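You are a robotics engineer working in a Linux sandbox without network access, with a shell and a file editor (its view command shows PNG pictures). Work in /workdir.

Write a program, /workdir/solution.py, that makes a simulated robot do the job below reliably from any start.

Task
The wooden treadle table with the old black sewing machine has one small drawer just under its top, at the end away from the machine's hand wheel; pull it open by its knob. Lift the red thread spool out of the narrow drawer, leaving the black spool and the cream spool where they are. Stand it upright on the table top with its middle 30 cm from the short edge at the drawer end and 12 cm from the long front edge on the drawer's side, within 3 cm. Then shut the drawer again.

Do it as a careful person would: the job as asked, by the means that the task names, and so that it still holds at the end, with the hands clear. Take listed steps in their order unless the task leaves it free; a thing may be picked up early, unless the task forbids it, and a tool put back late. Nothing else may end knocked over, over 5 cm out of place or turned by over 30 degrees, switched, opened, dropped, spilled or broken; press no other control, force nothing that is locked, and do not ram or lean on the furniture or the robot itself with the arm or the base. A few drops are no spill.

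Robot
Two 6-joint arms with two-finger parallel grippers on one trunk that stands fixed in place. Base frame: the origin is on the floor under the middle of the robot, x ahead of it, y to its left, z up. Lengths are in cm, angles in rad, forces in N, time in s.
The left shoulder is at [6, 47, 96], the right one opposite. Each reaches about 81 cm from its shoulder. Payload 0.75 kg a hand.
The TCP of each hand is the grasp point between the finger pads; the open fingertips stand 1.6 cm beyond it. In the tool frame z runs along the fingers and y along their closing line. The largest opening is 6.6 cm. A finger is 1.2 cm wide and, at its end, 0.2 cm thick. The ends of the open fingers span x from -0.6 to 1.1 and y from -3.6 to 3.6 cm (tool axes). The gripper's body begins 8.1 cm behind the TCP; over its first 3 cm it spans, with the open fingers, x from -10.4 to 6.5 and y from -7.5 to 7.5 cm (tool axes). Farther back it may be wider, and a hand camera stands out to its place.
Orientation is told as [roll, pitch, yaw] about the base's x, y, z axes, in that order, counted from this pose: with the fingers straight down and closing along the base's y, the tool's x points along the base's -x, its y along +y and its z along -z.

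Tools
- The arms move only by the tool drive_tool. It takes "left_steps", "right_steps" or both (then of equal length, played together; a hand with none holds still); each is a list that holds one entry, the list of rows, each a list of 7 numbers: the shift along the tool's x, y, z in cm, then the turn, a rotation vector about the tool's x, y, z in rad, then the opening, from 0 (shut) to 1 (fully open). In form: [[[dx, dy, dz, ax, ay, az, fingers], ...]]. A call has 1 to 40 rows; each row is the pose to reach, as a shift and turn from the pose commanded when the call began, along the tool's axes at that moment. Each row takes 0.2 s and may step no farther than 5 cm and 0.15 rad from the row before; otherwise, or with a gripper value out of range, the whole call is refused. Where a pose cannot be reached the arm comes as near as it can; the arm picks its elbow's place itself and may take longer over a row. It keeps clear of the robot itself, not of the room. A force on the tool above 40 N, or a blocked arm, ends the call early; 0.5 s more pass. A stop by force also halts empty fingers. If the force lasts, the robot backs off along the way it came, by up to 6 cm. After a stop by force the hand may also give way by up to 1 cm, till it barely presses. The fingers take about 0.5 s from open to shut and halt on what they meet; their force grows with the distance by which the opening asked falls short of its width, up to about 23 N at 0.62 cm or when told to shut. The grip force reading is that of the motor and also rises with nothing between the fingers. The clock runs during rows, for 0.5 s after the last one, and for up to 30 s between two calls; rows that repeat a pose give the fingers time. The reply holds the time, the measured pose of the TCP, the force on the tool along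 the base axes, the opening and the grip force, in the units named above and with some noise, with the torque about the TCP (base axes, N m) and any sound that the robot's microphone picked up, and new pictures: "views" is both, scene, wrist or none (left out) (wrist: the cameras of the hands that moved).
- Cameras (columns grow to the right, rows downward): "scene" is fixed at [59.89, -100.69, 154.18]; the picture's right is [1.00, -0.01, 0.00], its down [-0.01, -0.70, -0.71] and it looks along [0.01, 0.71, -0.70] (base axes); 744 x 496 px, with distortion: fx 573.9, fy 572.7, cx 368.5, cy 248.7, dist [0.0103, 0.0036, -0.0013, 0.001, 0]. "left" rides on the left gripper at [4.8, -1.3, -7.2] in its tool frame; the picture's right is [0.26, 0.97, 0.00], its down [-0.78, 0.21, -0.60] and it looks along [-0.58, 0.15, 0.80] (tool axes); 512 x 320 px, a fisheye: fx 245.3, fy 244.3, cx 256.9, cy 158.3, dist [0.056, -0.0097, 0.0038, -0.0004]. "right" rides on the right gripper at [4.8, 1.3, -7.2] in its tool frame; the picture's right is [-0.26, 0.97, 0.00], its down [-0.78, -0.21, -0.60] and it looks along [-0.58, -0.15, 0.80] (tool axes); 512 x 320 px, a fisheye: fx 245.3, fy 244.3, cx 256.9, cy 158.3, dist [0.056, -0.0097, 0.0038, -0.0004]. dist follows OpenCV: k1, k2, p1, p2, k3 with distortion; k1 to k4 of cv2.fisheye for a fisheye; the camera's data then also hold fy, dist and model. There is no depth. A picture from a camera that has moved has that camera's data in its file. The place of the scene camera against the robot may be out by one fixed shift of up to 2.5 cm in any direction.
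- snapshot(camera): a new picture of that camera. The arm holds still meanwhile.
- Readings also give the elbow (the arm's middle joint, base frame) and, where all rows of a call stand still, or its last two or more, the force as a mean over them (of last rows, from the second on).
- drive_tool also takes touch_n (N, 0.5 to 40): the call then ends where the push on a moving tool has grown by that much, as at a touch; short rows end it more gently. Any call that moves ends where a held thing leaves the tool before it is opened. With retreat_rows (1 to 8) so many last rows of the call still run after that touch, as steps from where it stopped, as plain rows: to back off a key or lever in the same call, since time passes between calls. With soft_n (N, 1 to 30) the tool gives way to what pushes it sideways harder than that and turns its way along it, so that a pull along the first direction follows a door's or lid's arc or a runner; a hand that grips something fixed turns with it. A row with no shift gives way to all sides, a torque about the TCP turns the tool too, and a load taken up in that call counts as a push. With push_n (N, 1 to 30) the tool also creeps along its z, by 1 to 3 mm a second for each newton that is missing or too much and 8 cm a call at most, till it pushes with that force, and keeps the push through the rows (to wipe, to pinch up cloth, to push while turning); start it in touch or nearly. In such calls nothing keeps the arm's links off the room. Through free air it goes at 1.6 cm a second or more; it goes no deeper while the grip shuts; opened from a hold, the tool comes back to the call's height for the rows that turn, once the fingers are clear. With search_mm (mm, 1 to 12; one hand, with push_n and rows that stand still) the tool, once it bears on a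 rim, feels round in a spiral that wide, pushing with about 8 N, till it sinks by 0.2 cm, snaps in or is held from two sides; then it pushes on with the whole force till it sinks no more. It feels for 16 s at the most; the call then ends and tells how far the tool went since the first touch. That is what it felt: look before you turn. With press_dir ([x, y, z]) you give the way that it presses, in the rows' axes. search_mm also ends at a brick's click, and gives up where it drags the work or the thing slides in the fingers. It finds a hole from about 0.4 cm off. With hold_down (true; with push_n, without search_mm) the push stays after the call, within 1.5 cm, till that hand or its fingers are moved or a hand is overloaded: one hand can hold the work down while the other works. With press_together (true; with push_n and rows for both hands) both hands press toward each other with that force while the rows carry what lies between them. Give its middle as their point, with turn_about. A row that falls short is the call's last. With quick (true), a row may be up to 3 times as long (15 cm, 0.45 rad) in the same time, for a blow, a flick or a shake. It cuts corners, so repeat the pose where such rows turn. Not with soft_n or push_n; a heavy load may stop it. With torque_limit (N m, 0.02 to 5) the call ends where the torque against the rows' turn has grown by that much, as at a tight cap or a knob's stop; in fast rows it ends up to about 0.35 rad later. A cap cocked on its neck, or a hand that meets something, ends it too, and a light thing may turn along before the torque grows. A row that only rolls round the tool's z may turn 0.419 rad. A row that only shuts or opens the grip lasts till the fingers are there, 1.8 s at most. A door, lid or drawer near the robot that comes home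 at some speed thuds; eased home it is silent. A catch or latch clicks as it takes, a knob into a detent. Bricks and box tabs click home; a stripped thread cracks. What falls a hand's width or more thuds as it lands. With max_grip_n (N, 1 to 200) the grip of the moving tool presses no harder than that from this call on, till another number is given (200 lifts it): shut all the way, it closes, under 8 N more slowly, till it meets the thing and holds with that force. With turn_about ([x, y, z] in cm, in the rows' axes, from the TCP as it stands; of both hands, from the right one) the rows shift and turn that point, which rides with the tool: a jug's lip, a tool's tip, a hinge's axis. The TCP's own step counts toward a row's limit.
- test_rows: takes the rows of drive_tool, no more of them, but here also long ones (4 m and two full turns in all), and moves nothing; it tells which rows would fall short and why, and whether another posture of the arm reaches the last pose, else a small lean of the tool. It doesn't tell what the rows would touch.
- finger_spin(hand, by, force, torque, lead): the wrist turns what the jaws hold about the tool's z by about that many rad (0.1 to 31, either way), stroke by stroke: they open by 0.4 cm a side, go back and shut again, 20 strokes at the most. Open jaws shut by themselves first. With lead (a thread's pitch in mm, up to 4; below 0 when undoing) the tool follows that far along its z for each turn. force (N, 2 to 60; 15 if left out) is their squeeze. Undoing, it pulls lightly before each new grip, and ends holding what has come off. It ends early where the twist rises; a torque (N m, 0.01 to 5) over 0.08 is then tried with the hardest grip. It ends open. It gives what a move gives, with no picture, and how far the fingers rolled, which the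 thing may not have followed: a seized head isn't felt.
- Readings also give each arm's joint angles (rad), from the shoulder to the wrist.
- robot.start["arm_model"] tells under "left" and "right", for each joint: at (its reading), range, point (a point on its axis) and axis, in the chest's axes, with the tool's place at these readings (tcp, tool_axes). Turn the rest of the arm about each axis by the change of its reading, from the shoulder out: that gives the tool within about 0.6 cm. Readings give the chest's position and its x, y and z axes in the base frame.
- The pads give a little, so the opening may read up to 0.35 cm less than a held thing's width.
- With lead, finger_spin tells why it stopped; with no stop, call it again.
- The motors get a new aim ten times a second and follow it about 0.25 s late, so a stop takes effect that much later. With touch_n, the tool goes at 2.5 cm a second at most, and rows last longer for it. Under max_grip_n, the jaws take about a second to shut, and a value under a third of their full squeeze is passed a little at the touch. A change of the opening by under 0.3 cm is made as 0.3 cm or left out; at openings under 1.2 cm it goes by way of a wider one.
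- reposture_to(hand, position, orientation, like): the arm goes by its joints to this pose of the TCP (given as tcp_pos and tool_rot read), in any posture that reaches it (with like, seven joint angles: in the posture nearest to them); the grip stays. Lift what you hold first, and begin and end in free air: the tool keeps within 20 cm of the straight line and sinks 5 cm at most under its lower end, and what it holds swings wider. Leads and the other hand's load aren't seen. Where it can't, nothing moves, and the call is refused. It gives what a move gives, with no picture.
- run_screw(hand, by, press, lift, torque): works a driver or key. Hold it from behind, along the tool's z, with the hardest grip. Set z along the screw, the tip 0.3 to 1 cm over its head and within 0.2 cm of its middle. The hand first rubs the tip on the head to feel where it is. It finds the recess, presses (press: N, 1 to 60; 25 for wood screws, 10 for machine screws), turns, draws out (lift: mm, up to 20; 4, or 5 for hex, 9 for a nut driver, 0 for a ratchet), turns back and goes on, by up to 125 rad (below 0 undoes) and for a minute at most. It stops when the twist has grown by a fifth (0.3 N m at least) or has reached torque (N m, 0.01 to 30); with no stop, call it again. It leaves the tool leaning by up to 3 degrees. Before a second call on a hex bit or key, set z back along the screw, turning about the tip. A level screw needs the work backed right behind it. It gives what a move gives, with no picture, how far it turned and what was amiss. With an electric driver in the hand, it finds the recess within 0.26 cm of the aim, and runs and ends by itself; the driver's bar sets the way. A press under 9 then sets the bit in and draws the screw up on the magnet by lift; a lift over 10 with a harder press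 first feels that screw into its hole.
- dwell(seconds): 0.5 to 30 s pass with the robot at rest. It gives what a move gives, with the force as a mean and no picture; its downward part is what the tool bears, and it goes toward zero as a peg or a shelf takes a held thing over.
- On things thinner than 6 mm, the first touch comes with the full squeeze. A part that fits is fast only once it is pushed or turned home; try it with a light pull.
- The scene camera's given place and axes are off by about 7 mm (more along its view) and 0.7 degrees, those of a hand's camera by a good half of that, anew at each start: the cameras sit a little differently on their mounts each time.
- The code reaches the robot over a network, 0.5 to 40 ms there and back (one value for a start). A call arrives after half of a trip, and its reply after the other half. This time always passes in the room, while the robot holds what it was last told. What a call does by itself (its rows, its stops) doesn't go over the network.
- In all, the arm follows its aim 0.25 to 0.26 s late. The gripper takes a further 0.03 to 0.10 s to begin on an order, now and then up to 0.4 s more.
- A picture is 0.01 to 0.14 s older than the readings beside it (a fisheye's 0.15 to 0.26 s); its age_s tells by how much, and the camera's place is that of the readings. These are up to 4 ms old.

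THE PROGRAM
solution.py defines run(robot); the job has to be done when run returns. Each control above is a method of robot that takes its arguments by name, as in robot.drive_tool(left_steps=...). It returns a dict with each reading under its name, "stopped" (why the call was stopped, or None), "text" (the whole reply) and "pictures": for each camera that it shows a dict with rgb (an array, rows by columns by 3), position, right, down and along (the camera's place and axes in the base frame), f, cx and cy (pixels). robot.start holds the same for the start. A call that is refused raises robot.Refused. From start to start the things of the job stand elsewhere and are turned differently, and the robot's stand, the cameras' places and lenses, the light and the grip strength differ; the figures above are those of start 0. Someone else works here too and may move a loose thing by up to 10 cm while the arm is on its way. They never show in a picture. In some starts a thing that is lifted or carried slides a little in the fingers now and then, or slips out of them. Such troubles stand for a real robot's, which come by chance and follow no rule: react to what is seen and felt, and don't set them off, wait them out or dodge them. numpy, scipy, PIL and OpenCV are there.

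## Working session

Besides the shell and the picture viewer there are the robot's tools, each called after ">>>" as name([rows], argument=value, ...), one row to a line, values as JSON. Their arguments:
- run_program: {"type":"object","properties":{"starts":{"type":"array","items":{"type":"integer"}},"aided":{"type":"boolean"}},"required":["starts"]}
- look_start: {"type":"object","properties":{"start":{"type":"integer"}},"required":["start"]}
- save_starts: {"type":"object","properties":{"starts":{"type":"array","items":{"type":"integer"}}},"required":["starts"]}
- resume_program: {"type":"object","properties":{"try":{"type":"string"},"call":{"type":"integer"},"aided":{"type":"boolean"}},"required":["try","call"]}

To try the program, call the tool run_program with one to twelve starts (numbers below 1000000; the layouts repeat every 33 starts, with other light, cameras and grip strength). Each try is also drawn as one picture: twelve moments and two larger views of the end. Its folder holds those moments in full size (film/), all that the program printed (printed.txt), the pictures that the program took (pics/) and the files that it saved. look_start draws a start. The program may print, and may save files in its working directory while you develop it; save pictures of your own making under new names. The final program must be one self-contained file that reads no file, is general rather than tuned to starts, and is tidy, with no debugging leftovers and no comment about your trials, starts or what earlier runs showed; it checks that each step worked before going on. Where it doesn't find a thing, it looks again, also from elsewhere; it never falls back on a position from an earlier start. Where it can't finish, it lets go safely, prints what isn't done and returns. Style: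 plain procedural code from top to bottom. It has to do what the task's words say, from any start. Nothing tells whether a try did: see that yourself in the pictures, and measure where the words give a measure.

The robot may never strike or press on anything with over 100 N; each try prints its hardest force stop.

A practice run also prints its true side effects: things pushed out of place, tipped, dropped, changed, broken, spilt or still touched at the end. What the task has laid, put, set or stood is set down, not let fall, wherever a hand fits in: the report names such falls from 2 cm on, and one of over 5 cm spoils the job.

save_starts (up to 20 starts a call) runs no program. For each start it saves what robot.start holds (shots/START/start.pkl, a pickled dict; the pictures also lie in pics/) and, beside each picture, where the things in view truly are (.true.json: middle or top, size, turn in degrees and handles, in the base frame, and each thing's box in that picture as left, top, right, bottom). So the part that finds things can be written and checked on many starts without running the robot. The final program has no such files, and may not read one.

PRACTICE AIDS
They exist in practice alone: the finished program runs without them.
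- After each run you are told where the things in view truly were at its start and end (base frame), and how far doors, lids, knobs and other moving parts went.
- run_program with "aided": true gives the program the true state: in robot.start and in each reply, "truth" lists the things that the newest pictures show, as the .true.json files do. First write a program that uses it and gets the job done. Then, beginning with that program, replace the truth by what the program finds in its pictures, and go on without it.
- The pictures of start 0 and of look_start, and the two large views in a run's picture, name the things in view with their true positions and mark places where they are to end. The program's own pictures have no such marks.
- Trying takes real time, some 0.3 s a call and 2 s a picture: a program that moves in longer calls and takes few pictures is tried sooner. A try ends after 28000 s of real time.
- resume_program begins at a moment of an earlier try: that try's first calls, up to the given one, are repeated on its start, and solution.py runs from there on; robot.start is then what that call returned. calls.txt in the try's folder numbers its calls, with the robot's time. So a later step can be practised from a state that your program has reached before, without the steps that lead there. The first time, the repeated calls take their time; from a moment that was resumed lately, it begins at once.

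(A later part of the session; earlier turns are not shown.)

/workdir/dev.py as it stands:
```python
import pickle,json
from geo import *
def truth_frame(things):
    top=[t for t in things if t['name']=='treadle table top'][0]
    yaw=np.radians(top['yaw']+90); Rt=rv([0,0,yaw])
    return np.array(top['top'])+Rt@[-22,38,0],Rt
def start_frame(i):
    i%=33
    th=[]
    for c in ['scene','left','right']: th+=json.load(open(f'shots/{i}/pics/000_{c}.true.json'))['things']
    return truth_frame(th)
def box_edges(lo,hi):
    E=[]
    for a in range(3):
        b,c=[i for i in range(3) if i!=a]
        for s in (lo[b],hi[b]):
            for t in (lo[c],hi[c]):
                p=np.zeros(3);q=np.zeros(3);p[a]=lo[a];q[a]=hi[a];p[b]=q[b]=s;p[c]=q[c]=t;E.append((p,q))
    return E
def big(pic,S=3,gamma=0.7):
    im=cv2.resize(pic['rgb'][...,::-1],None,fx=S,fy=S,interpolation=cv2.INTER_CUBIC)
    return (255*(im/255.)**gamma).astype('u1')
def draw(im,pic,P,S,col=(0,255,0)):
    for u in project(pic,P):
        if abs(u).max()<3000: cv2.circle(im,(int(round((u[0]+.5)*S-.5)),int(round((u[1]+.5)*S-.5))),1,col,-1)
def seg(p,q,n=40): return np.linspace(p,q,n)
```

```bash
cd /workdir && cat src/e_move.py src/z_dev.py e2.py
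```

```text
# ---------------------------------------------------------------- knowing where the hands are

# What the looks estimate: the table's place and heading, the drawer's pull, and each arm's joint offsets.
PULL, OFFSETS = 4, {'left': slice(5, 11), 'right': slice(11, 17)}
FIRST_DOUBT = np.array([2.5, 2.5, 0.3, 0.012, 0.1] + [0.02, 0.018, 0.025, 0.04, 0.035, 0.035] * 2)


def new_arm(robot, name):
    arm = {'name': name, 'lag': USUAL_LAG.copy(), 'opening': FULL_OPENING, 'rest': np.zeros(6)}
    pic = robot.start['pictures'][name]
    take_readings(arm, robot.start)
    arm['mount'] = arm['given mount'] = chain(inverse(arm['read']), camera_pose(pic))
    arm['brightest'] = new_view(pic)['channels']
    anchor(robot, arm, robot.start)
    return arm


def table_pose(state):
    return state[:3], turn(state[3] * UP)


def modelled_pose(state, name, joints):
    table, (position, axes) = table_pose(state), forward(name, joints + state[OFFSETS[name]])
    return (position - table[0]) @ table[1], table[1].T @ axes


def pose_at(world, arm, joints):
    """Where the tool truly is in the table's frame at these readings; 'rest' is what the model leaves over."""
    return nudge(modelled_pose(world['state'], arm['name'], joints), arm['rest'])


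def tool_pose(world, arm):
    return pose_at(world, arm, arm['joints'])


def readings_for(world, arm, poses):
    """The joint readings at which the tool has these stacked poses."""
    table, (positions, axes) = table_pose(world['state']), nudge(poses, -arm['rest'])
    joints, spare = joints_for(arm['name'], (carry(table, positions), table[1] @ axes))
    joints[:, 2] += 0.05 * np.minimum(spare - 0.3, 0)
    return joints - world['state'][OFFSETS[arm['name']]]


def set_pull(world, pulled, doubt):
    world['pulled'] = world['state'][PULL] = float(np.clip(pulled, 0, DRAWER_TRAVEL))
    world['covariance'][PULL, :] = world['covariance'][:, PULL] = 0
    world['covariance'][PULL, PULL] = doubt**2


def look(robot, world, arm, spool=None, spool_doubt=(0.4, 0.4, 0.01)):
    """Fit a picture from the hand to the furniture, and learn from it where things are.

    Returns the view, with the camera's pose and the spool as found, or None if the picture does not fit.
    """
    name, state = arm['name'], world['state']
    view = new_view(robot.snapshot(camera=name)['pictures'][name])
    if arm['width'] > FULL_OPENING - 0.03:
        # The fingers are dark, so their outline is clearest in the brightest of all such pictures.
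        arm['brightest'] = np.maximum(arm['brightest'], view['channels'])
        arm['mount'] = fit_mount(dict(view, channels=arm['brightest']), arm['given mount'])
    cover_fingers(view, arm['mount'], arm['width'])

    def eye_at(guess):
        return chain(modelled_pose(guess, name, arm['joints']), arm['mount'])

    eye, covariance = eye_at(state), world['covariance']
    covariance[OFFSETS[name], OFFSETS[name]] += 0.002**2 * np.eye(6)
    slopes = np.array([np.r_[difference(eye_at(state + 1e-4 * e), eye) / 1e-4, e[PULL]] for e in np.eye(len(state))]).T
    expected = np.diag(np.square([0.2] * 3 + [0.008] * 3 + [1e-3, *spool_doubt]))
    expected[:7, :7] += slopes @ covariance @ slopes.T
    x, share, spread = fit_view(world, view, eye, expected, spool, 12 if expected[0, 0] < 1 else 50)
    note('look', name, 'x', x * [1, 1, 1, 57, 57, 57, 1, 1, 1, 1], 'share', share, 'sd', np.sqrt(np.diag(spread))[:3], 'pulled', world['pulled'] + x[6], 'chi', x @ np.linalg.solve(expected, x))  # DEV
    keep(kind='look', hand=name, eye=nudge(eye, x), mount=arm['mount'], share=share, pulled=world['pulled'] + x[6], read=arm['read'], joints=arm['joints'], spread=spread, width=arm['width'], others=list(world['others']), spool=spool and (spool[0] + x[7:], spool[1]), state=state.copy(), covariance=covariance.copy(), prior=eye)  # DEV
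    if share < 0.45:
        return None
    gain = covariance @ slopes.T @ np.linalg.inv(expected[:7, :7])
    state += gain @ x[:7]
    covariance -= gain @ (expected - spread)[:7, :7] @ gain.T
    world['pulled'] = state[PULL]
    view['eye'], view['spool'] = nudge(eye, x), spool and (spool[0] + x[7:], spool[1])
    arm['rest'] = difference(chain(view['eye'], inverse(arm['mount'])), modelled_pose(state, name, arm['joints']))
    return view


# ---------------------------------------------------------------- moving about the table

def shifted(pose, shift):
    return pose[0] + shift, pose[1]


def raised(pose, height):
    return shifted(pose, max(height - pose[0][2], 0) * UP)


def placing(point, axes, target):
    """The tool pose with these axes that has this point of the tool at the target."""
    return np.asarray(target, float) - axes @ point, axes


def stack(poses):
    return np.array([pose[0] for pose in poses]), np.array([pose[1] for pose in poses])


def way_through(start, stops, step=3.0):
    poses = []
    for stop in stops:
        poses += between(poses[-1] if poses else start, stop, step)
    return stack(poses)


def go(robot, world, arm, stops, step=3.0, **options):
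    """Move the tool along straight lines through these poses."""
    return follow(robot, arm, readings_for(world, arm, way_through(tool_pose(world, arm), stops, step)), **options)


def settle(robot, world, arm, pose, within=0.15, tries=3, **options):
    for _ in range(tries):
        if np.linalg.norm(difference(pose, tool_pose(world, arm)) * [1, 1, 1, 8, 8, 8]) < within:
            break
        if go(robot, world, arm, [pose], 1.0, **options):
            break


def set_fingers(robot, arm, opening, **options):
    arm['opening'] = opening
    send(robot, arm, [arm['command']] * 3, **options)


def relax(robot, arm):
    """Stop pressing: command the pose that the tool has."""
    arm['lead'] = arm['lag'].mean(0)
    send(robot, arm, between(arm['command'], forward(arm['name'], arm['joints'] + arm['lead']), 1.0))


def arm_room(world, arm, joints):
    """For each row of readings, the room to the platform and the joints' slack."""
    true = joints + world['state'][OFFSETS[arm['name']]]
    return np.minimum(platform_gap(arm['name'], joints), platform_gap(arm['name'], true)), joint_slack(joints)


def arm_ease(world, arm, poses):
    """One when the arm has just enough room at each of these stacked poses, more when it has more."""
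    platform, slack = arm_room(world, arm, readings_for(world, arm, poses))
    return np.minimum(platform / 1.5, slack / 1.2)


def with_red(world):
    return dict(world, others=world['others'] + ([world['red']] if world['red'] else []))


def travel(robot, world, arm, goal):
    """Bring the empty hand to the goal: by its joints, and high enough to pass over what is in the way."""
    points = hand_points(arm['name'], arm['opening'])
    for _ in range(3):
        here, ways = tool_pose(world, arm), []
        for height in (-10, -2, 1, 4, 8, 14, 20):
            for aside in (0, 4):
                a, b = [shifted(raised(pose, height), [aside * (pose[0][0] < -12), 0, 0]) for pose in (here, goal)]
                rise = readings_for(world, arm, way_through(here, [raised(here, min(height, 1)), a], 2.0))
                sink = readings_for(world, arm, way_through(goal, [raised(goal, min(height, 1)), b], 2.0))[::-1]
                count = 1 + int(max(np.linalg.norm(a[0] - b[0]) / 2.5, abs(rise[-1] - sink[0]).max() / 0.11))
                path = np.vstack([arm['joints'], rise, np.linspace(rise[-1], sink[0], count + 1)[1:-1], sink,
                                  readings_for(world, arm, stack([goal]))])
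                path = path[np.r_[True, abs(np.diff(path, axis=0)).max(1) > 1e-4]]
                gap = room_gap(with_red(world), spread_out(pose_at(world, arm, path), points))
                lack = sum(max(min(wanted, room[0], room[-1]) - room.min(), 0)
                           for wanted, room in zip((2.5, 3.0, 1.0), (gap, *arm_room(world, arm, path))))
                ways.append((lack + 0.01 * len(path), len(ways), path))
        stopped = follow(robot, arm, min(ways)[2])
        note('travel', arm['name'], goal[0], min(ways)[:2], 'miss', difference(goal, tool_pose(world, arm)), stopped or '')  # DEV
        if not stopped:
            return
    raise Unfinished('the arm was stopped on its way: ' + stopped)


def park(robot, arm):
    name, (position, axes) = arm['name'], arm['read']
    above = np.r_[position[:2], max(position[2], TABLE_HEIGHT + 16)], axes
    rise = joints_for(name, way_through(arm['read'], [above]))[0]
    parked = joints_for(name, (np.array([32, 40 if name == 'left' else -40, 106.0]), DOWNWARD))[0]
    count = 2 + int(abs(parked - rise[-1]).max() / 0.09)
    follow(robot, arm, np.vstack([rise, np.linspace(rise[-1], parked, count)]))


def best_stand(world, arm, tip, choices):
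    """The first of these attitudes that leaves good room with the fingertips at tip."""
    poses = [placing(FINGERTIP, attitude(*choice), tip) for choice in choices]
    gap = room_gap(with_red(world), spread_out(stack(poses), hand_points(arm['name'], FULL_OPENING)))
    ease = np.minimum(gap / 1.2, arm_ease(world, arm, stack(poses)))
    return poses[np.argmax(np.minimum(ease, 1.5) - 0.002 * np.arange(len(poses)))]


def take_bearings(robot, world, arm):
    """Look at the table's corner from well above, from two sides."""
    arm['opening'], fits = FULL_OPENING, 0
    for tip, headings in (((-9, -14, 16), (0, -20, 20)), ((-7, -10, 11), (30, 20, 40)), ((-13, -22, 20), (0, 20))):
        choices = [(heading, pitch, roll) for roll in (0, 15, -15, 30, -30, 45, -45)
                   for heading in headings for pitch in (15, 25, 5)]
        travel(robot, world, arm, best_stand(world, arm, tip, choices))
        fits += look(robot, world, arm) is not None
        if fits == 2:
            return
    if not fits:
        raise Unfinished("the table was not found in the hand's pictures")


def use_arm(robot, world, name):
    """Make this the working arm, with the other one out of its way."""
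    arms = world['arms']
    if world['working'] != name:
        park(robot, arms['left' if name == 'right' else 'right'])
        world['working'] = name
        take_bearings(robot, world, arms[name])
    return arms[name]


def locate_table(robot, world):
    pic = robot.start['pictures']['scene']
    for attempt in range(2):
        rough = find_table(pic)
        if rough:
            eye = chain(inverse(rough), camera_pose(pic))
            doubt = np.array([3, 3, 1.5, 0.012, 0.012, 0.025] + [0.01] * 4)
            x, share, _ = fit_view(world, new_view(pic), eye, np.diag(doubt**2), tries=30)
            if share > 0.55 or (attempt and share > 0.3):
                origin, axes = chain(camera_pose(pic), inverse(nudge(eye, x)))
                world['state'][:4] = *origin[:2], TABLE_HEIGHT, turn_of(axes)[2]
                return
        for arm in world['arms'].values():
            park(robot, arm)
        pic = robot.snapshot(camera='scene')['pictures']['scene']
    raise Unfinished('the table was not found')


def approach(robot, world, arm, stand, **options):
    """Go to this pose and look, till the hand is about where it is meant to be."""
    travel(robot, world, arm, stand)
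    for _ in range(3):
        view = look(robot, world, arm, **options)
        if not view or np.linalg.norm(stand[0] - tool_pose(world, arm)[0]) < 0.9:
            break
        settle(robot, world, arm, stand, tries=1)
    return view


# ---------------------------------------------------------------- the drawer

KNOB_GRIP = np.array([0.3, 0.0, 0.5])


def knob_pose(axes, pulled):
    return placing(KNOB_GRIP, axes, KNOB - [pulled, 0, 0])


def knob_stand(axes, pulled):
    """Where the hand comes to the knob from. Near the robot there is no room in front of the drawer."""
    back = axes[:, 2] * [np.interp(pulled, (14, 20), (1, 0.2)), 1, 1]
    return shifted(knob_pose(axes, pulled), -5.5 * unit(back))


def plan_slide(world, target, names):
    """The hand and attitude that take the knob farthest toward the target, and how far."""
    stations, best = np.linspace(world['pulled'], target, 10), (-np.inf,)
    for name in names:
        points = hand_points(name, 4.6)
        for pitch in range(15, 51, 5):
            for roll in range(-54, 55, 9):
                axes = attitude(0, pitch, roll)
                poses = stack([place(axes, pulled) for place in (knob_pose, knob_stand) for pulled in stations])
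                hand = spread_out(poses, points)
                ease = np.minimum(box_gap(hand, TOP).min(1) / 1.2, arm_ease(world, world['arms'][name], poses))
                ease = np.minimum(ease, box_gap(hand[0], PANEL - [stations[0], 0, 0]).min() / 0.5)
                ease = np.minimum(np.minimum.accumulate(ease[:10]), np.minimum(ease[10:], ease[10]))
                merit = np.arange(10) / 9 + 3 * np.minimum(ease - 1, 0) + 0.15 * np.minimum(ease, 2)
                merit += 0.2 * (name == world['working']) - 0.001 * abs(roll) + 0.3 * (stations == target)
                far = 2 + np.argmax(merit[2:])
                if merit[far] > best[0]:
                    best = merit[far], name, axes, stations[far], (pitch, roll, round(float(ease[far]), 2))
    note('slide plan', best[1], best[3], best[4])  # DEV
    return best[1:4]


def draw_knob(robot, world, arm, far, to_stop):
    """Slide the drawer by its held knob, easing it against its stop if that is the aim."""
    held, start = tool_pose(world, arm), world['pulled']
    way, length = np.sign(far - start), abs(far - start)
    aims = [(0.8, 0.3, {}), (max(length - 2.0, 1.0), 0.8, {})]
    aims.append((length + 2.0, 0.25, {'touch_n': 9}) if to_stop else (length, 0.3, {}))
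    for aim, step, options in aims:
        stopped = go(robot, world, arm, [shifted(held, [-way * aim, 0, 0])], step, free=False, **options)
        done = way * (held[0] - tool_pose(world, arm)[0])[0]
        note('  slid', aim, done, arm['width'], arm['force'], stopped or '')  # DEV
        if stopped or arm['width'] < KNOB_RADIUS:
            break
    if arm['width'] < KNOB_RADIUS:
        set_pull(world, start + way * done / 2, 1 + done / 3)
    elif to_stop and done > length - 0.6:
        set_pull(world, far, 0.15)
    else:
        set_pull(world, start + way * done, 0.4)
    relax(robot, arm)


def slide_drawer(robot, world, target):
    """One go at the knob toward the target."""
    name = plan_slide(world, target, HANDS)[0]
    arm = use_arm(robot, world, name)
    _, axes, far = plan_slide(world, target, [name])
    arm['opening'] = FULL_OPENING
    if not approach(robot, world, arm, knob_stand(axes, world['pulled'])):
        take_bearings(robot, world, arm)
        return
    arm['opening'] = 4.6
    grip = knob_pose(axes, world['pulled'])
    go(robot, world, arm, [shifted(grip, 0.25 * (knob_stand(axes, world['pulled'])[0] - grip[0]))], 1.0)
    settle(robot, world, arm, grip, 0.25)
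    note('at knob', difference(tool_pose(world, arm), grip))  # DEV
    set_fingers(robot, arm, 0.0)
    note('knob', arm['width'], difference(tool_pose(world, arm), grip))  # DEV
    if abs(arm['width'] - 2 * KNOB_RADIUS) < 0.7:
        draw_knob(robot, world, arm, far, far == target)
    set_fingers(robot, arm, 4.6)
    go(robot, world, arm, [knob_stand(axes, world['pulled'])], 1.5)
    set_fingers(robot, arm, FULL_OPENING)
    look(robot, world, arm)




import pickle as _pk
class _Rec:
    def __init__(s, robot): s._r=robot; s.start=robot.start; s.Refused=robot.Refused; s.log=[('start',{},robot.start)]
    def __getattr__(s,n):
        def f(*a,**k):
            r=getattr(s._r,n)(*a,**k); s.log.append((n,k,r)); _S['last']=r; _S['n']=len(s.log)-1
            if r.get('truth'): _S['truth']=r['truth']
            return r
        return f
_S={'n':0,'notes':[],'data':[]}
def note(*a): _S['notes'].append(f"[{_S['n']}] "+' '.join(str(np.round(x,2).tolist()) if isinstance(x,(np.ndarray,float,np.floating)) else str(x) for x in a))
def keep(**k): _S['data'].append(dict(k,n=_S['n']))
_run=run
def run(robot):
    rec=_Rec(robot); _S['truth']=robot.start.get('truth')
    try: _run(rec)
    except BaseException:
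        import traceback; note(traceback.format_exc()); raise
    finally:
        _pk.dump((rec.log,_S['data']),open('log.pkl','wb')); open('notes.txt','w').write('\n'.join(_S['notes'])+'\n')
def run(robot):
    world = {'pulled': 0.0, 'others': [], 'red': None, 'working': None,
             'state': np.zeros(len(FIRST_DOUBT)), 'covariance': np.diag(FIRST_DOUBT**2)}
    world['arms'] = {name: new_arm(robot, name) for name in HANDS}
    locate_table(robot, world)
    try:
        for _ in range(4):
            if world["pulled"] < 22: slide_drawer(robot, world, DRAWER_TRAVEL)
        arm = world['arms'][world['working']]
        for tip, pitches in (((-13, DRAWER_V, 3), (10, 5, 0)), ((-6, DRAWER_V, -1.0), (40, 35, 30))):
            travel(robot, world, arm, best_stand(world, arm, tip, [(0, p, r) for r in (0, 10, -10, 20, -20) for p in pitches]))
            look(robot, world, arm)
        note(arm['name'], arm['lag']*1000)
    except Unfinished as e: note('UNFINISHED', e)
```

```bash
cd /workdir && for s in 7 12 18; do echo == $s; cut -c1-220 runs/012_start$s/notes.txt | head -70; cat runs/012_start$s/printed.txt | tail -5; done
```

```text
== 7
[2] slide plan left 5.0 (45, -9, 1.15)
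[4] travel left [-9.12, -14.0, 17.62] (0.08, 0) miss [-0.12, -0.3, 1.13, -0.02, -0.01, 0.0] 
[5] look left x [-0.42, 0.14, 0.2, -0.91, 0.12, 1.41, 0.04, 0.0, 0.0, 0.0] share 0.92 sd [0.14, 0.35, 0.29] pulled 0.04 chi 0.71
[6] travel left [-7.11, -10.06, 12.62] (0.06, 0) miss [0.25, -0.44, 1.29, -0.03, -0.01, 0.0] 
[7] look left x [-0.07, 0.02, -0.03, -0.0, 0.02, 0.06, 0.01, 0.0, 0.0, 0.0] share 0.86 sd [0.17, 0.3, 0.2] pulled 0.05 chi 0.12
[7] slide plan left 5.04 (45, -9, 1.2)
[8] travel left [-4.29, -10.68, -3.05] (0.12, 4) miss [0.12, 0.43, -0.1, 0.01, -0.0, 0.0] 
[9] look left x [0.53, 0.5, -0.39, 0.65, 1.05, 0.31, 0.01, 0.0, 0.0, 0.0] share 0.8 sd [0.09, 0.15, 0.12] pulled 0.07 chi 8.62
[11] at knob [0.08, -0.07, -0.09, 0.01, -0.0, -0.0]
[12] knob 2.12 [0.12, 0.02, -0.14, 0.01, -0.0, -0.0]
[13]   slid 0.8 0.31 2.12 [12.0, -10.4, -11.6] 
[14]   slid 2.97 2.39 2.12 [11.8, -12.3, -11.2] 
[15]   slid 4.97 4.46 2.12 [11.3, -13.7, -12.8] 
[20] look left x [-0.17, 0.05, 0.39, -0.55, 0.38, -0.27, -0.22, 0.0, 0.0, 0.0] share 0.82 sd [0.24, 0.15, 0.13] pulled 4.32 chi 2.96
[20] slide plan left 18.46 (15, 0, 1.24)
[20] slide plan left 18.46 (15, 0, 1.24)
[21] travel left [-5.78, -11.38, -1.58] (np.float64(0.09), 0) miss [0.2, -0.3, 0.24, -0.01, -0.0, -0.01] 
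[22] look left x [-0.04, 0.12, -0.31, 0.15, -0.67, -0.07, 0.24, 0.0, 0.0, 0.0] share 0.76 sd [0.17, 0.09, 0.07] pulled 4.55 chi 3.48
[24] at knob [0.2, 0.01, -0.07, 0.0, -0.01, -0.0]
[25] knob 2.12 [0.3, 0.09, -0.07, 0.01, -0.01, -0.0]
[26]   slid 0.8 0.14 2.12 [19.0, -19.5, -11.4] 
[27]   slid 11.9 11.14 2.12 [10.4, -12.8, -9.9] 
[28]   slid 13.9 13.05 2.12 [-0.7, 14.2, 8.4] 
[33] look left x [-0.03, -0.14, -0.03, -0.15, -0.2, 0.04, -0.03, 0.0, 0.0, 0.0] share 0.85 sd [0.19, 0.08, 0.05] pulled 17.58 chi 0.46
[33] slide plan right 22.5 (15, 54, 1.23)
[35] travel right [-9.12, -14.0, 17.62] (0.19, 0) miss [0.17, 0.21, 0.98, 0.01, -0.02, 0.0] 
[36] look right x [0.81, -0.95, 0.08, 0.23, 3.15, 1.12, -0.01, 0.0, 0.0, 0.0] share 0.96 sd [0.1, 0.16, 0.23] pulled 17.56 chi 6.09
[37] travel right [-7.11, -10.06, 12.62] (0.06, 0) miss [0.26, -0.15, 0.29, 0.0, -0.01, -0.0] 
[38] look right x [-0.0, -0.23, 0.28, 0.13, 0.58, -0.16, -0.0, 0.0, 0.0, 0.0] share 0.94 sd [0.1, 0.16, 0.14] pulled 17.56 chi 1.71
[38] slide plan right 20.85 (15, 54, 1.23)
[39] travel right [-18.37, -16.24, -3.92] (np.float64(0.25), 6) miss [-0.1, 0.03, -0.23, 0.0, 0.0, -0.0] 
[40] look right x [0.33, -0.03, 0.16, 0.73, 0.26, -0.05, 0.04, 0.0, 0.0, 0.0] share 0.76 sd [0.16, 0.06, 0.05] pulled 17.6 chi 1.68
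[42] at knob [-0.01, -0.12, -0.12, -0.0, 0.01, -0.01]
[43] knob 2.1 [0.02, 0.13, 0.04, -0.0, 0.0, -0.0]
[44]   slid 0.8 0.29 2.1 [6.3, 6.8, -7.5] 
[45]   slid 1.25 0.77 2.1 [7.9, 11.1, -10.5] 
[46]   slid 3.25 2.77 2.1 [9.1, 7.3, -11.6] 
[51] look right x [0.03, 0.0, 0.05, 0.11, 0.08, 0.08, 0.05, 0.0, 0.0, 0.0] share 0.63 sd [0.23, 0.07, 0.07] pulled 20.42 chi 0.13
[51] slide plan right 20.88 (15, 54, 1.1)
[51] slide plan right 20.88 (15, 54, 1.1)
[52] travel right [-20.76, -16.28, -3.89] (np.float64(0.02), 0) miss [-0.0, 0.09, 0.24, 0.0, -0.0, 0.0] 
[53] look right x [0.07, -0.04, -0.01, 0.12, 0.17, -0.16, 0.03, 0.0, 0.0, 0.0] share 0.67 sd [0.21, 0.06, 0.06] pulled 20.45 chi 0.33
[55] at knob [-0.1, 0.03, 0.11, 0.0, 0.0, -0.0]
[56] knob 2.12 [-0.1, 0.07, 0.02, -0.0, 0.0, -0.0]
[57]   slid 0.8 0.61 2.12 [8.1, 11.7, -17.2] 
[58]   slid 1.0 0.73 2.12 [9.1, 10.0, -16.6] 
[59]   slid 0.44 0.3 2.12 [-6.4, -13.5, 14.9] 
[64] look right x [-0.0, -0.02, 0.03, 0.14, 0.08, -0.02, -0.07, 0.0, 0.0, 0.0] share 0.69 sd [0.23, 0.06, 0.06] pulled 20.68 chi 0.14
[65] travel right [-12.98, -11.38, 4.63] (np.float64(0.446301155494007), 8) miss [0.08, 0.05, 0.37, 0.0, -0.01, 0.0] 
[66] look right x [-0.07, -0.08, -0.05, 0.01, -0.0, 0.25, -0.15, 0.0, 0.0, 0.0] share 0.93 sd [0.11, 0.09, 0.07] pulled 20.53 chi 1.04
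[67] travel right [-6.8, -11.38, 0.42] (0.09, 0) miss [0.14, 0.09, 0.03, 0.0, -0.0, 0.0] 
[68] look right x [-0.21, -0.04, 0.01, 0.14, -0.16, 0.16, 0.02, 0.0, 0.0, 0.0] share 0.95 sd [0.18, 0.07, 0.04] pulled 20.55 chi 1.04
[68] right [[-3.04, -38.23, -9.84, -5.95, -4.89, -6.65], [0.96, -6.85, -0.47, 8.76, 6.41, 0.91]]
== 12
[2] slide plan right 7.5 (45, 9, 1.0)
[4] travel right [-9.12, -14.0, 17.62] (0.09, 0) miss [0.26, 0.14, 0.96, 0.01, -0.01, 0.0] 
[5] look right x [-1.2, 0.32, 0.18, 1.32, 2.88, 0.43, 0.01, 0.0, 0.0, 0.0] share 0.83 sd [0.12, 0.28, 0.33] pulled 0.01 chi 2.6
[6] travel right [-7.11, -10.06, 12.62] (0.07, 0) miss [0.01, -0.03, 0.24, 0.0, -0.01, -0.0] 
[7] look right x [-0.02, -0.05, 0.39, 0.23, 0.18, -0.13, 0.07, 0.0, 0.0, 0.0] share 0.85 sd [0.11, 0.23, 0.21] pulled 0.07 chi 1.07
[7] slide plan right 7.55 (40, 0, 1.04)
[8] travel right [-3.9, -11.38, -2.66] (0.16, 4) miss [-0.04, -0.04, -0.05, 0.0, 0.0, -0.01] 
[9] look right x [0.43, -0.12, -0.3, -0.5, 0.84, -0.02, 0.0, 0.0, 0.0, 0.0] share 0.8 sd [0.09, 0.12, 0.11] pulled 0.07 chi 6.01
[11] at knob [-0.14, -0.06, -0.07, 0.0, 0.0, -0.0]
[12] knob 2.14 [-0.03, -0.08, -0.05, 0.0, 0.01, -0.0]
[13]   slid 0.8 0.55 2.14 [12.4, 20.4, -8.8] 
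[14]   slid 5.48 5.13 2.14 [12.8, 16.9, -9.2] 
[15]   slid 7.48 7.17 2.14 [9.7, 16.2, -10.4] 
[20] look right x [-0.14, 0.2, 0.25, -0.44, 0.19, 0.17, -0.24, 0.0, 0.0, 0.0] share 0.67 sd [0.23, 0.13, 0.13] pulled 7.0 chi 2.46
[20] slide plan right 17.33 (20, 36, 1.21)
[20] slide plan right 17.33 (20, 36, 1.21)
[21] travel right [-8.97, -14.75, -2.81] (np.float64(0.29), 0) miss [0.25, 0.02, 0.23, 0.0, -0.01, -0.0] 
[22] look right x [0.07, 0.05, -0.17, -0.13, 0.11, -0.35, 0.08, 0.0, 0.0, 0.0] share 0.71 sd [0.21, 0.1, 0.06] pulled 7.09 chi 1.06
[24] at knob [0.06, -0.16, -0.12, -0.0, 0.0, 0.0]
[25] knob 2.14 [0.17, -0.02, -0.04, -0.0, -0.0, -0.0]
[26]   slid 0.8 0.7 2.14 [13.9, 13.9, -17.8] 
[27]   slid 8.25 7.97 2.14 [12.0, 14.3, -19.9] 
[28]   slid 10.25 9.96 2.14 [9.7, 13.1, -18.7] 
[33] look right x [-0.03, 0.22, -0.08, -0.1, -0.01, -0.22, -0.02, 0.0, 0.0, 0.0] share 0.88 sd [0.23, 0.06, 0.05] pulled 17.03 chi 0.8
[33] slide plan right 20.68 (15, 54, 1.09)
[33] slide plan right 20.68 (15, 54, 1.09)
[34] travel right [-17.93, -16.23, -3.93] (np.float64(0.15000000000001731), 6) miss [-0.45, 0.13, -0.17, 0.0, 0.01, 0.01] 
[35] look right x [-0.07, 0.13, -0.01, -0.01, 0.2, -0.12, 0.0, 0.0, 0.0, 0.0] share 0.61 sd [0.21, 0.06, 0.07] pulled 17.03 chi 0.45
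[37] at knob [0.09, 0.04, 0.14, 0.0, 0.0, 0.0]
[38] knob 2.14 [0.13, 0.03, 0.07, 0.0, 0.0, -0.0]
[39]   slid 0.8 0.39 2.14 [12.1, 11.7, -19.4] 
[40]   slid 1.65 1.31 2.14 [12.3, 12.2, -21.4] 
[41]   slid 3.65 3.24 2.14 [10.5, 11.5, -20.5] 
[46] look right x [-0.03, 0.09, -0.03, 0.03, 0.13, -0.09, -0.04, 0.0, 0.0, 0.0] share 0.66 sd [0.24, 0.06, 0.07] pulled 20.24 chi 0.25
[46] slide plan right 20.74 (15, 54, 1.1)
[46] slide plan right 20.74 (15, 54, 1.1)
[47] travel right [-20.57, -16.28, -3.89] (np.float64(0.02), 0) miss [0.05, 0.0, 0.07, 0.0, -0.0, -0.0] 
[48] look right x [-0.01, 0.04, 0.03, 0.03, 0.01, -0.17, -0.01, 0.0, 0.0, 0.0] share 0.64 sd [0.22, 0.06, 0.06] pulled 20.22 chi 0.14
[50] at knob [-0.05, -0.02, -0.09, 0.0, -0.0, -0.0]
[51] knob 2.13 [-0.05, 0.05, -0.04, 0.0, -0.0, 0.0]
[52]   slid 0.8 0.41 2.13 [10.1, 12.7, -20.7] 
[53]   slid 1.0 0.63 2.13 [10.2, 13.2, -20.0] 
[54]   slid 0.52 0.59 2.13 [-8.8, -12.0, 14.0] 
[59] look right x [0.0, 0.05, -0.03, -0.03, 0.15, -0.05, 0.04, 0.0, 0.0, 0.0] share 0.67 sd [0.24, 0.05, 0.06] pulled 20.85 chi 0.17
[60] travel right [-12.98, -11.38, 4.63] (np.float64(0.46040099115536565), 8) miss [0.11, 0.19, 0.03, 0.01, -0.01, -0.0] 
[61] look right x [-0.08, 0.05, 0.05, -0.03, -0.11, 0.01, -0.05, 0.0, 0.0, 0.0] share 0.92 sd [0.11, 0.08, 0.07] pulled 20.8 chi 0.28
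[62] travel right [-6.8, -11.38, 0.42] (0.11, 0) miss [0.01, 0.09, 0.16, -0.0, -0.0, 0.0] 
[63] look right x [-0.23, -0.08, 0.08, -0.25, 0.02, 0.06, 0.03, 0.0, 0.0, 0.0] share 0.95 sd [0.21, 0.06, 0.03] pulled 20.83 chi 1.28
[63] right [[-3.83, -42.23, -11.01, -7.56, -0.62, -2.86], [3.46, -6.48, 3.0, -0.37, 4.5, 6.19]]
== 18
[2] slide plan left 10.0 (45, 9, 1.15)
[4] travel left [-9.12, -14.0, 17.62] (0.12, 0) miss [0.26, -0.18, 0.82, -0.01, -0.02, -0.0] 
[5] look left x [1.12, 1.26, 1.31, -1.36, 1.27, 3.94, -0.01, 0.0, 0.0, 0.0] share 0.9 sd [0.11, 0.36, 0.25] pulled -0.01 chi 5.32
[6] travel left [-7.11, -10.06, 12.62] (0.06, 0) miss [0.05, -0.03, 0.22, 0.0, -0.0, 0.0] 
[7] look left x [-0.11, -0.29, 0.16, -0.16, 0.15, -0.09, 0.02, 0.0, 0.0, 0.0] share 0.87 sd [0.17, 0.3, 0.19] pulled 0.01 chi 1.0
[7] slide plan left 7.51 (45, 9, 1.16)
[8] travel left [-4.24, -12.08, -3.05] (0.19, 6) miss [0.06, 0.18, 0.06, -0.0, -0.01, 0.01] 
[9] look left x [-1.41, 0.88, -0.32, -0.67, 4.01, -0.34, -0.07, 0.0, 0.0, 0.0] share 0.66 sd [0.12, 0.15, 0.15] pulled -0.06 chi 11.98
[11] look left x [0.18, 0.06, -0.29, 0.21, 0.71, 0.31, 0.0, 0.0, 0.0, 0.0] share 0.79 sd [0.1, 0.13, 0.13] pulled -0.06 chi 3.46
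[13] at knob [-0.1, -0.01, -0.03, -0.0, 0.01, 0.0]
[14] knob 1.79 [-0.13, 0.4, -0.27, 0.0, 0.01, 0.0]
[15]   slid 0.8 0.39 1.79 [11.1, -11.3, -9.2] 
[16]   slid 5.56 5.12 1.79 [10.7, -12.3, -10.4] 
[17]   slid 7.56 7.11 1.79 [9.4, -10.9, -11.3] 
[22] look left x [-0.14, -0.28, 0.15, 0.4, 0.18, 0.15, -0.36, 0.0, 0.0, 0.0] share 0.86 sd [0.22, 0.13, 0.13] pulled 6.69 chi 2.63
[22] slide plan left 22.5 (30, -54, 2.08)
[22] slide plan left 22.5 (30, -54, 2.08)
[24] travel left [-9.63, -7.05, -4.31] (np.float64(0.4), 0) miss [-0.0, -0.01, 0.12, -0.01, -0.0, 0.0] 
[25] look left x [0.11, 0.65, -0.34, 0.37, -0.7, 0.67, 0.02, 0.0, 0.0, 0.0] share 0.44 sd [0.21, 0.14, 0.13] pulled 6.71 chi 5.23
[26] travel left [-9.12, -14.0, 17.62] (0.21, 0) miss [0.15, -0.33, 0.23, -0.01, -0.01, -0.01] 
[27] look left x [0.07, 0.05, 0.05, 0.52, -0.17, 0.12, 0.13, 0.0, 0.0, 0.0] share 0.81 sd [0.1, 0.17, 0.17] pulled 6.82 chi 1.37
[28] travel left [-7.11, -10.06, 12.62] (0.06, 0) miss [0.14, -0.27, 0.15, -0.01, -0.01, -0.01] 
[29] look left x [-0.13, -0.25, 0.2, -0.09, -0.29, -0.27, 0.02, 0.0, 0.0, 0.0] share 0.87 sd [0.13, 0.17, 0.14] pulled 6.84 chi 1.95
[29] slide plan left 22.5 (30, -54, 2.15)
[29] slide plan left 22.5 (30, -54, 2.15)
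[30] travel left [-9.78, -7.05, -4.31] (0.26, 0) miss [0.01, 0.07, 0.0, -0.0, -0.0, 0.01] 
[31] look left x [-0.03, 0.76, -0.41, 0.23, -0.36, 0.8, -0.0, 0.0, 0.0, 0.0] share 0.42 sd [0.11, 0.13, 0.13] pulled 6.84 chi 7.56
[32] travel left [-9.12, -14.0, 17.62] (0.21, 0) miss [0.1, 0.13, -0.0, 0.0, -0.0, -0.0] 
[33] look left x [0.1, 0.13, -0.05, 0.41, 0.03, 0.25, -0.01, 0.0, 0.0, 0.0] share 0.76 sd [0.1, 0.17, 0.15] pulled 6.84 chi 0.96
[34] travel left [-7.11, -10.06, 12.62] (0.06, 0) miss [0.08, -0.19, 0.12, -0.0, -0.01, -0.0] 
[35] look left x [-0.17, -0.26, 0.15, -0.02, -0.13, -0.34, 0.01, 0.0, 0.0, 0.0] share 0.88 sd [0.13, 0.16, 0.13] pulled 6.85 chi 1.91
[35] slide plan left 22.5 (30, -54, 2.15)
[35] slide plan left 22.5 (30, -54, 2.15)
[36] travel left [-9.79, -7.05, -4.31] (0.26, 0) miss [-0.06, 0.03, 0.06, -0.01, 0.0, -0.0] 
[37] look left x [-0.03, 0.74, -0.5, 0.46, -0.56, 0.97, -0.0, 0.0, 0.0, 0.0] share 0.41 sd [0.1, 0.13, 0.13] pulled 6.84 chi 8.48
[38] travel left [-9.12, -14.0, 17.62] (0.22, 2) miss [0.02, -0.01, 0.02, -0.0, 0.0, -0.0] 
[39] look left x [0.11, 0.12, -0.03, 0.34, 0.09, 0.27, -0.0, 0.0, 0.0, 0.0] share 0.77 sd [0.09, 0.17, 0.14] pulled 6.84 chi 0.9
[40] travel left [-7.11, -10.06, 12.62] (0.06, 0) miss [0.11, -0.2, 0.14, -0.0, -0.01, -0.0] 
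[41] look left x [-0.14, -0.25, 0.12, -0.09, -0.14, -0.29, 0.0, 0.0, 0.0, 0.0] share 0.88 sd [0.13, 0.16, 0.12] pulled 6.85 chi 1.59
[42] travel left [-12.98, -11.38, 4.63] (0.07, 0) miss [0.08, -0.05, 0.12, 0.0, -0.0, 0.01] 
[43] look left x [0.46, 0.17, 0.18, 0.53, 0.06, 0.43, 0.02, 0.0, 0.0, 0.0] share 0.84 sd [0.08, 0.11, 0.09] pulled 6.87 chi 6.63
[44] travel left [-6.8, -11.38, 0.42] (np.float64(0.2), 0) miss [-0.01, 0.05, -0.07, 0.0, 0.0, 0.0] 
[45] look left x [-0.1, 0.26, -0.44, 0.17, -0.3, 0.6, -0.01, 0.0, 0.0, 0.0] share 0.76 sd [0.07, 0.08, 0.06] pulled 6.87 chi 4.89
[45] left [[-1.98, -44.4, -9.37, 2.95, -4.24, -3.6], [1.06, -5.85, 3.85, 2.31, -0.16, -3.24]]
```

```bash
cd /workdir && cat lib.py ov.py ed.py mont.py && python3 ov.py 012_start18:9,25,31,45 012_start12:35,63
```

```text
for _f in ('a_base','b_arm','c_shape','d_see'): exec(open(f'/workdir/src/{_f}.py').read())
import pickle,glob,sys,time
from dev import start_frame
np.set_printoptions(linewidth=220,suppress=True,precision=2)
def load(d):
    d=glob.glob(f'runs/{d}')[0] if not d.startswith('runs') else d
    L,D=pickle.load(open(d+'/log.pkl','rb')); return L,D,start_frame(int(d.split('start')[1]))
def truth_at(L,n,T):
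    out={'spools':[]}
    for t in L[n][2].get('truth') or []:
        if 'drawer' in t['name']: out['pulled']=t['now']
        if 'spool' in t['name']: out['spools'].append(((np.array(t['centre'])-T[0])@T[1],t['yaw'],t['tilt']))
    return out
def overlay(L,k,S=2,extra=()):
    pic=L[k['n']][2]['pictures'][k['hand']]; v=new_view(pic); cover_fingers(v,k['mount'],k['width'])
    im=cv2.resize(pic['rgb'][...,::-1],None,fx=S,fy=S,interpolation=cv2.INTER_CUBIC); im=(255*(im/255.)**.65).astype('u1')
    w=dict(pulled=k['pulled'],others=k['others']); eye=k['eye']
    E=table_edges(k['pulled'],eye[0]); E=E[~hidden(w,eye[0],E[:,:3],k['others']+([k['spool']] if k['spool'] else []))]
    for s in ([k['spool']] if k['spool'] else [])+list(k['others'])+list(extra):
        e=spool_edges(s,eye[0],2); E=np.vstack([E,e[~hidden(dict(w,others=[]),eye[0],e[:,:3],[])]])
    uv,n=edge_normals(v,eye,E); o,g=seek_edges(v,uv,n,E[:,9],3); ok=clear_in(v,uv)
    for u,a,b in zip(uv[ok],o[ok],g[ok]): cv2.circle(im,tuple(((u+.5)*S).astype(int).tolist()),2,(255,128,0) if b<8 else (0,255,0) if abs(a)<1.5 else (0,0,255),-1)
    for s in (-1,1): cv2.drawMarker(im,tuple(((pixels(v,k['mount'],FINGERTIP+[0,s*k['width']/2,0])+.5)*S).astype(int).tolist()),(255,0,255),0,8)
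    return im
def sheet(ims,cols=3,w=640):
    ims=[cv2.resize(i,(w,int(w*320/512)),interpolation=cv2.INTER_AREA) for i in ims]
    while len(ims)%cols: ims.append(ims[0]*0)
    cv2.imwrite('z.png',np.vstack([np.hstack(ims[i:i+cols]) for i in range(0,len(ims),cols)]))
from lib import *
ims=[]
for a in sys.argv[1:]:
    d,*ns=a.split(':'); L,D,T=load(d)
    for k in D:
        if k['kind']=='look' and (not ns or str(k['n']) in ns[0].split(',')):
            im=overlay(L,k); cv2.putText(im,f"{d} [{k['n']}]",(10,625),0,.9,(255,255,0),2); ims.append(im)
sheet(ims,3 if len(ims)>4 else 2,600 if len(ims)>4 else 760)
def sub(f,a,b):
    f='/workdir/src/'+f+'.py'; s=open(f).read(); assert s.count(a)==1,(f,a,s.count(a)); open(f,'w').write(s.replace(a,b))
def swap(f,name,new):
    import re
    f='/workdir/src/'+f+'.py'; s=open(f).read(); m=re.search(r'^def '+name+r'\(.*?\n\n\n',s,re.S|re.M); assert m,name
    open(f,'w').write(s[:m.start()]+(new.strip('\n')+'\n\n\n' if new else '')+s[m.end():])
import sys,glob
from PIL import Image,ImageDraw
def mont(files,out,cols=3,scale=1.25):
    ims=[Image.open(f).convert('RGB') for f in files]
    w,h=int(512*scale),int(320*scale)
    W=Image.new('RGB',(w*cols,h*((len(ims)+cols-1)//cols)))
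    for j,(im,f) in enumerate(zip(ims,files)):
        im=im.resize((w,h),Image.LANCZOS); ImageDraw.Draw(im).text((4,4),f.replace('runs/','').replace('pics/',''),fill=(0,255,255))
        W.paste(im,((j%cols)*w,(j//cols)*h))
    W.save(out)
if __name__=='__main__':
    mont(sys.argv[3:],'z.png',int(sys.argv[1]),float(sys.argv[2]))
```

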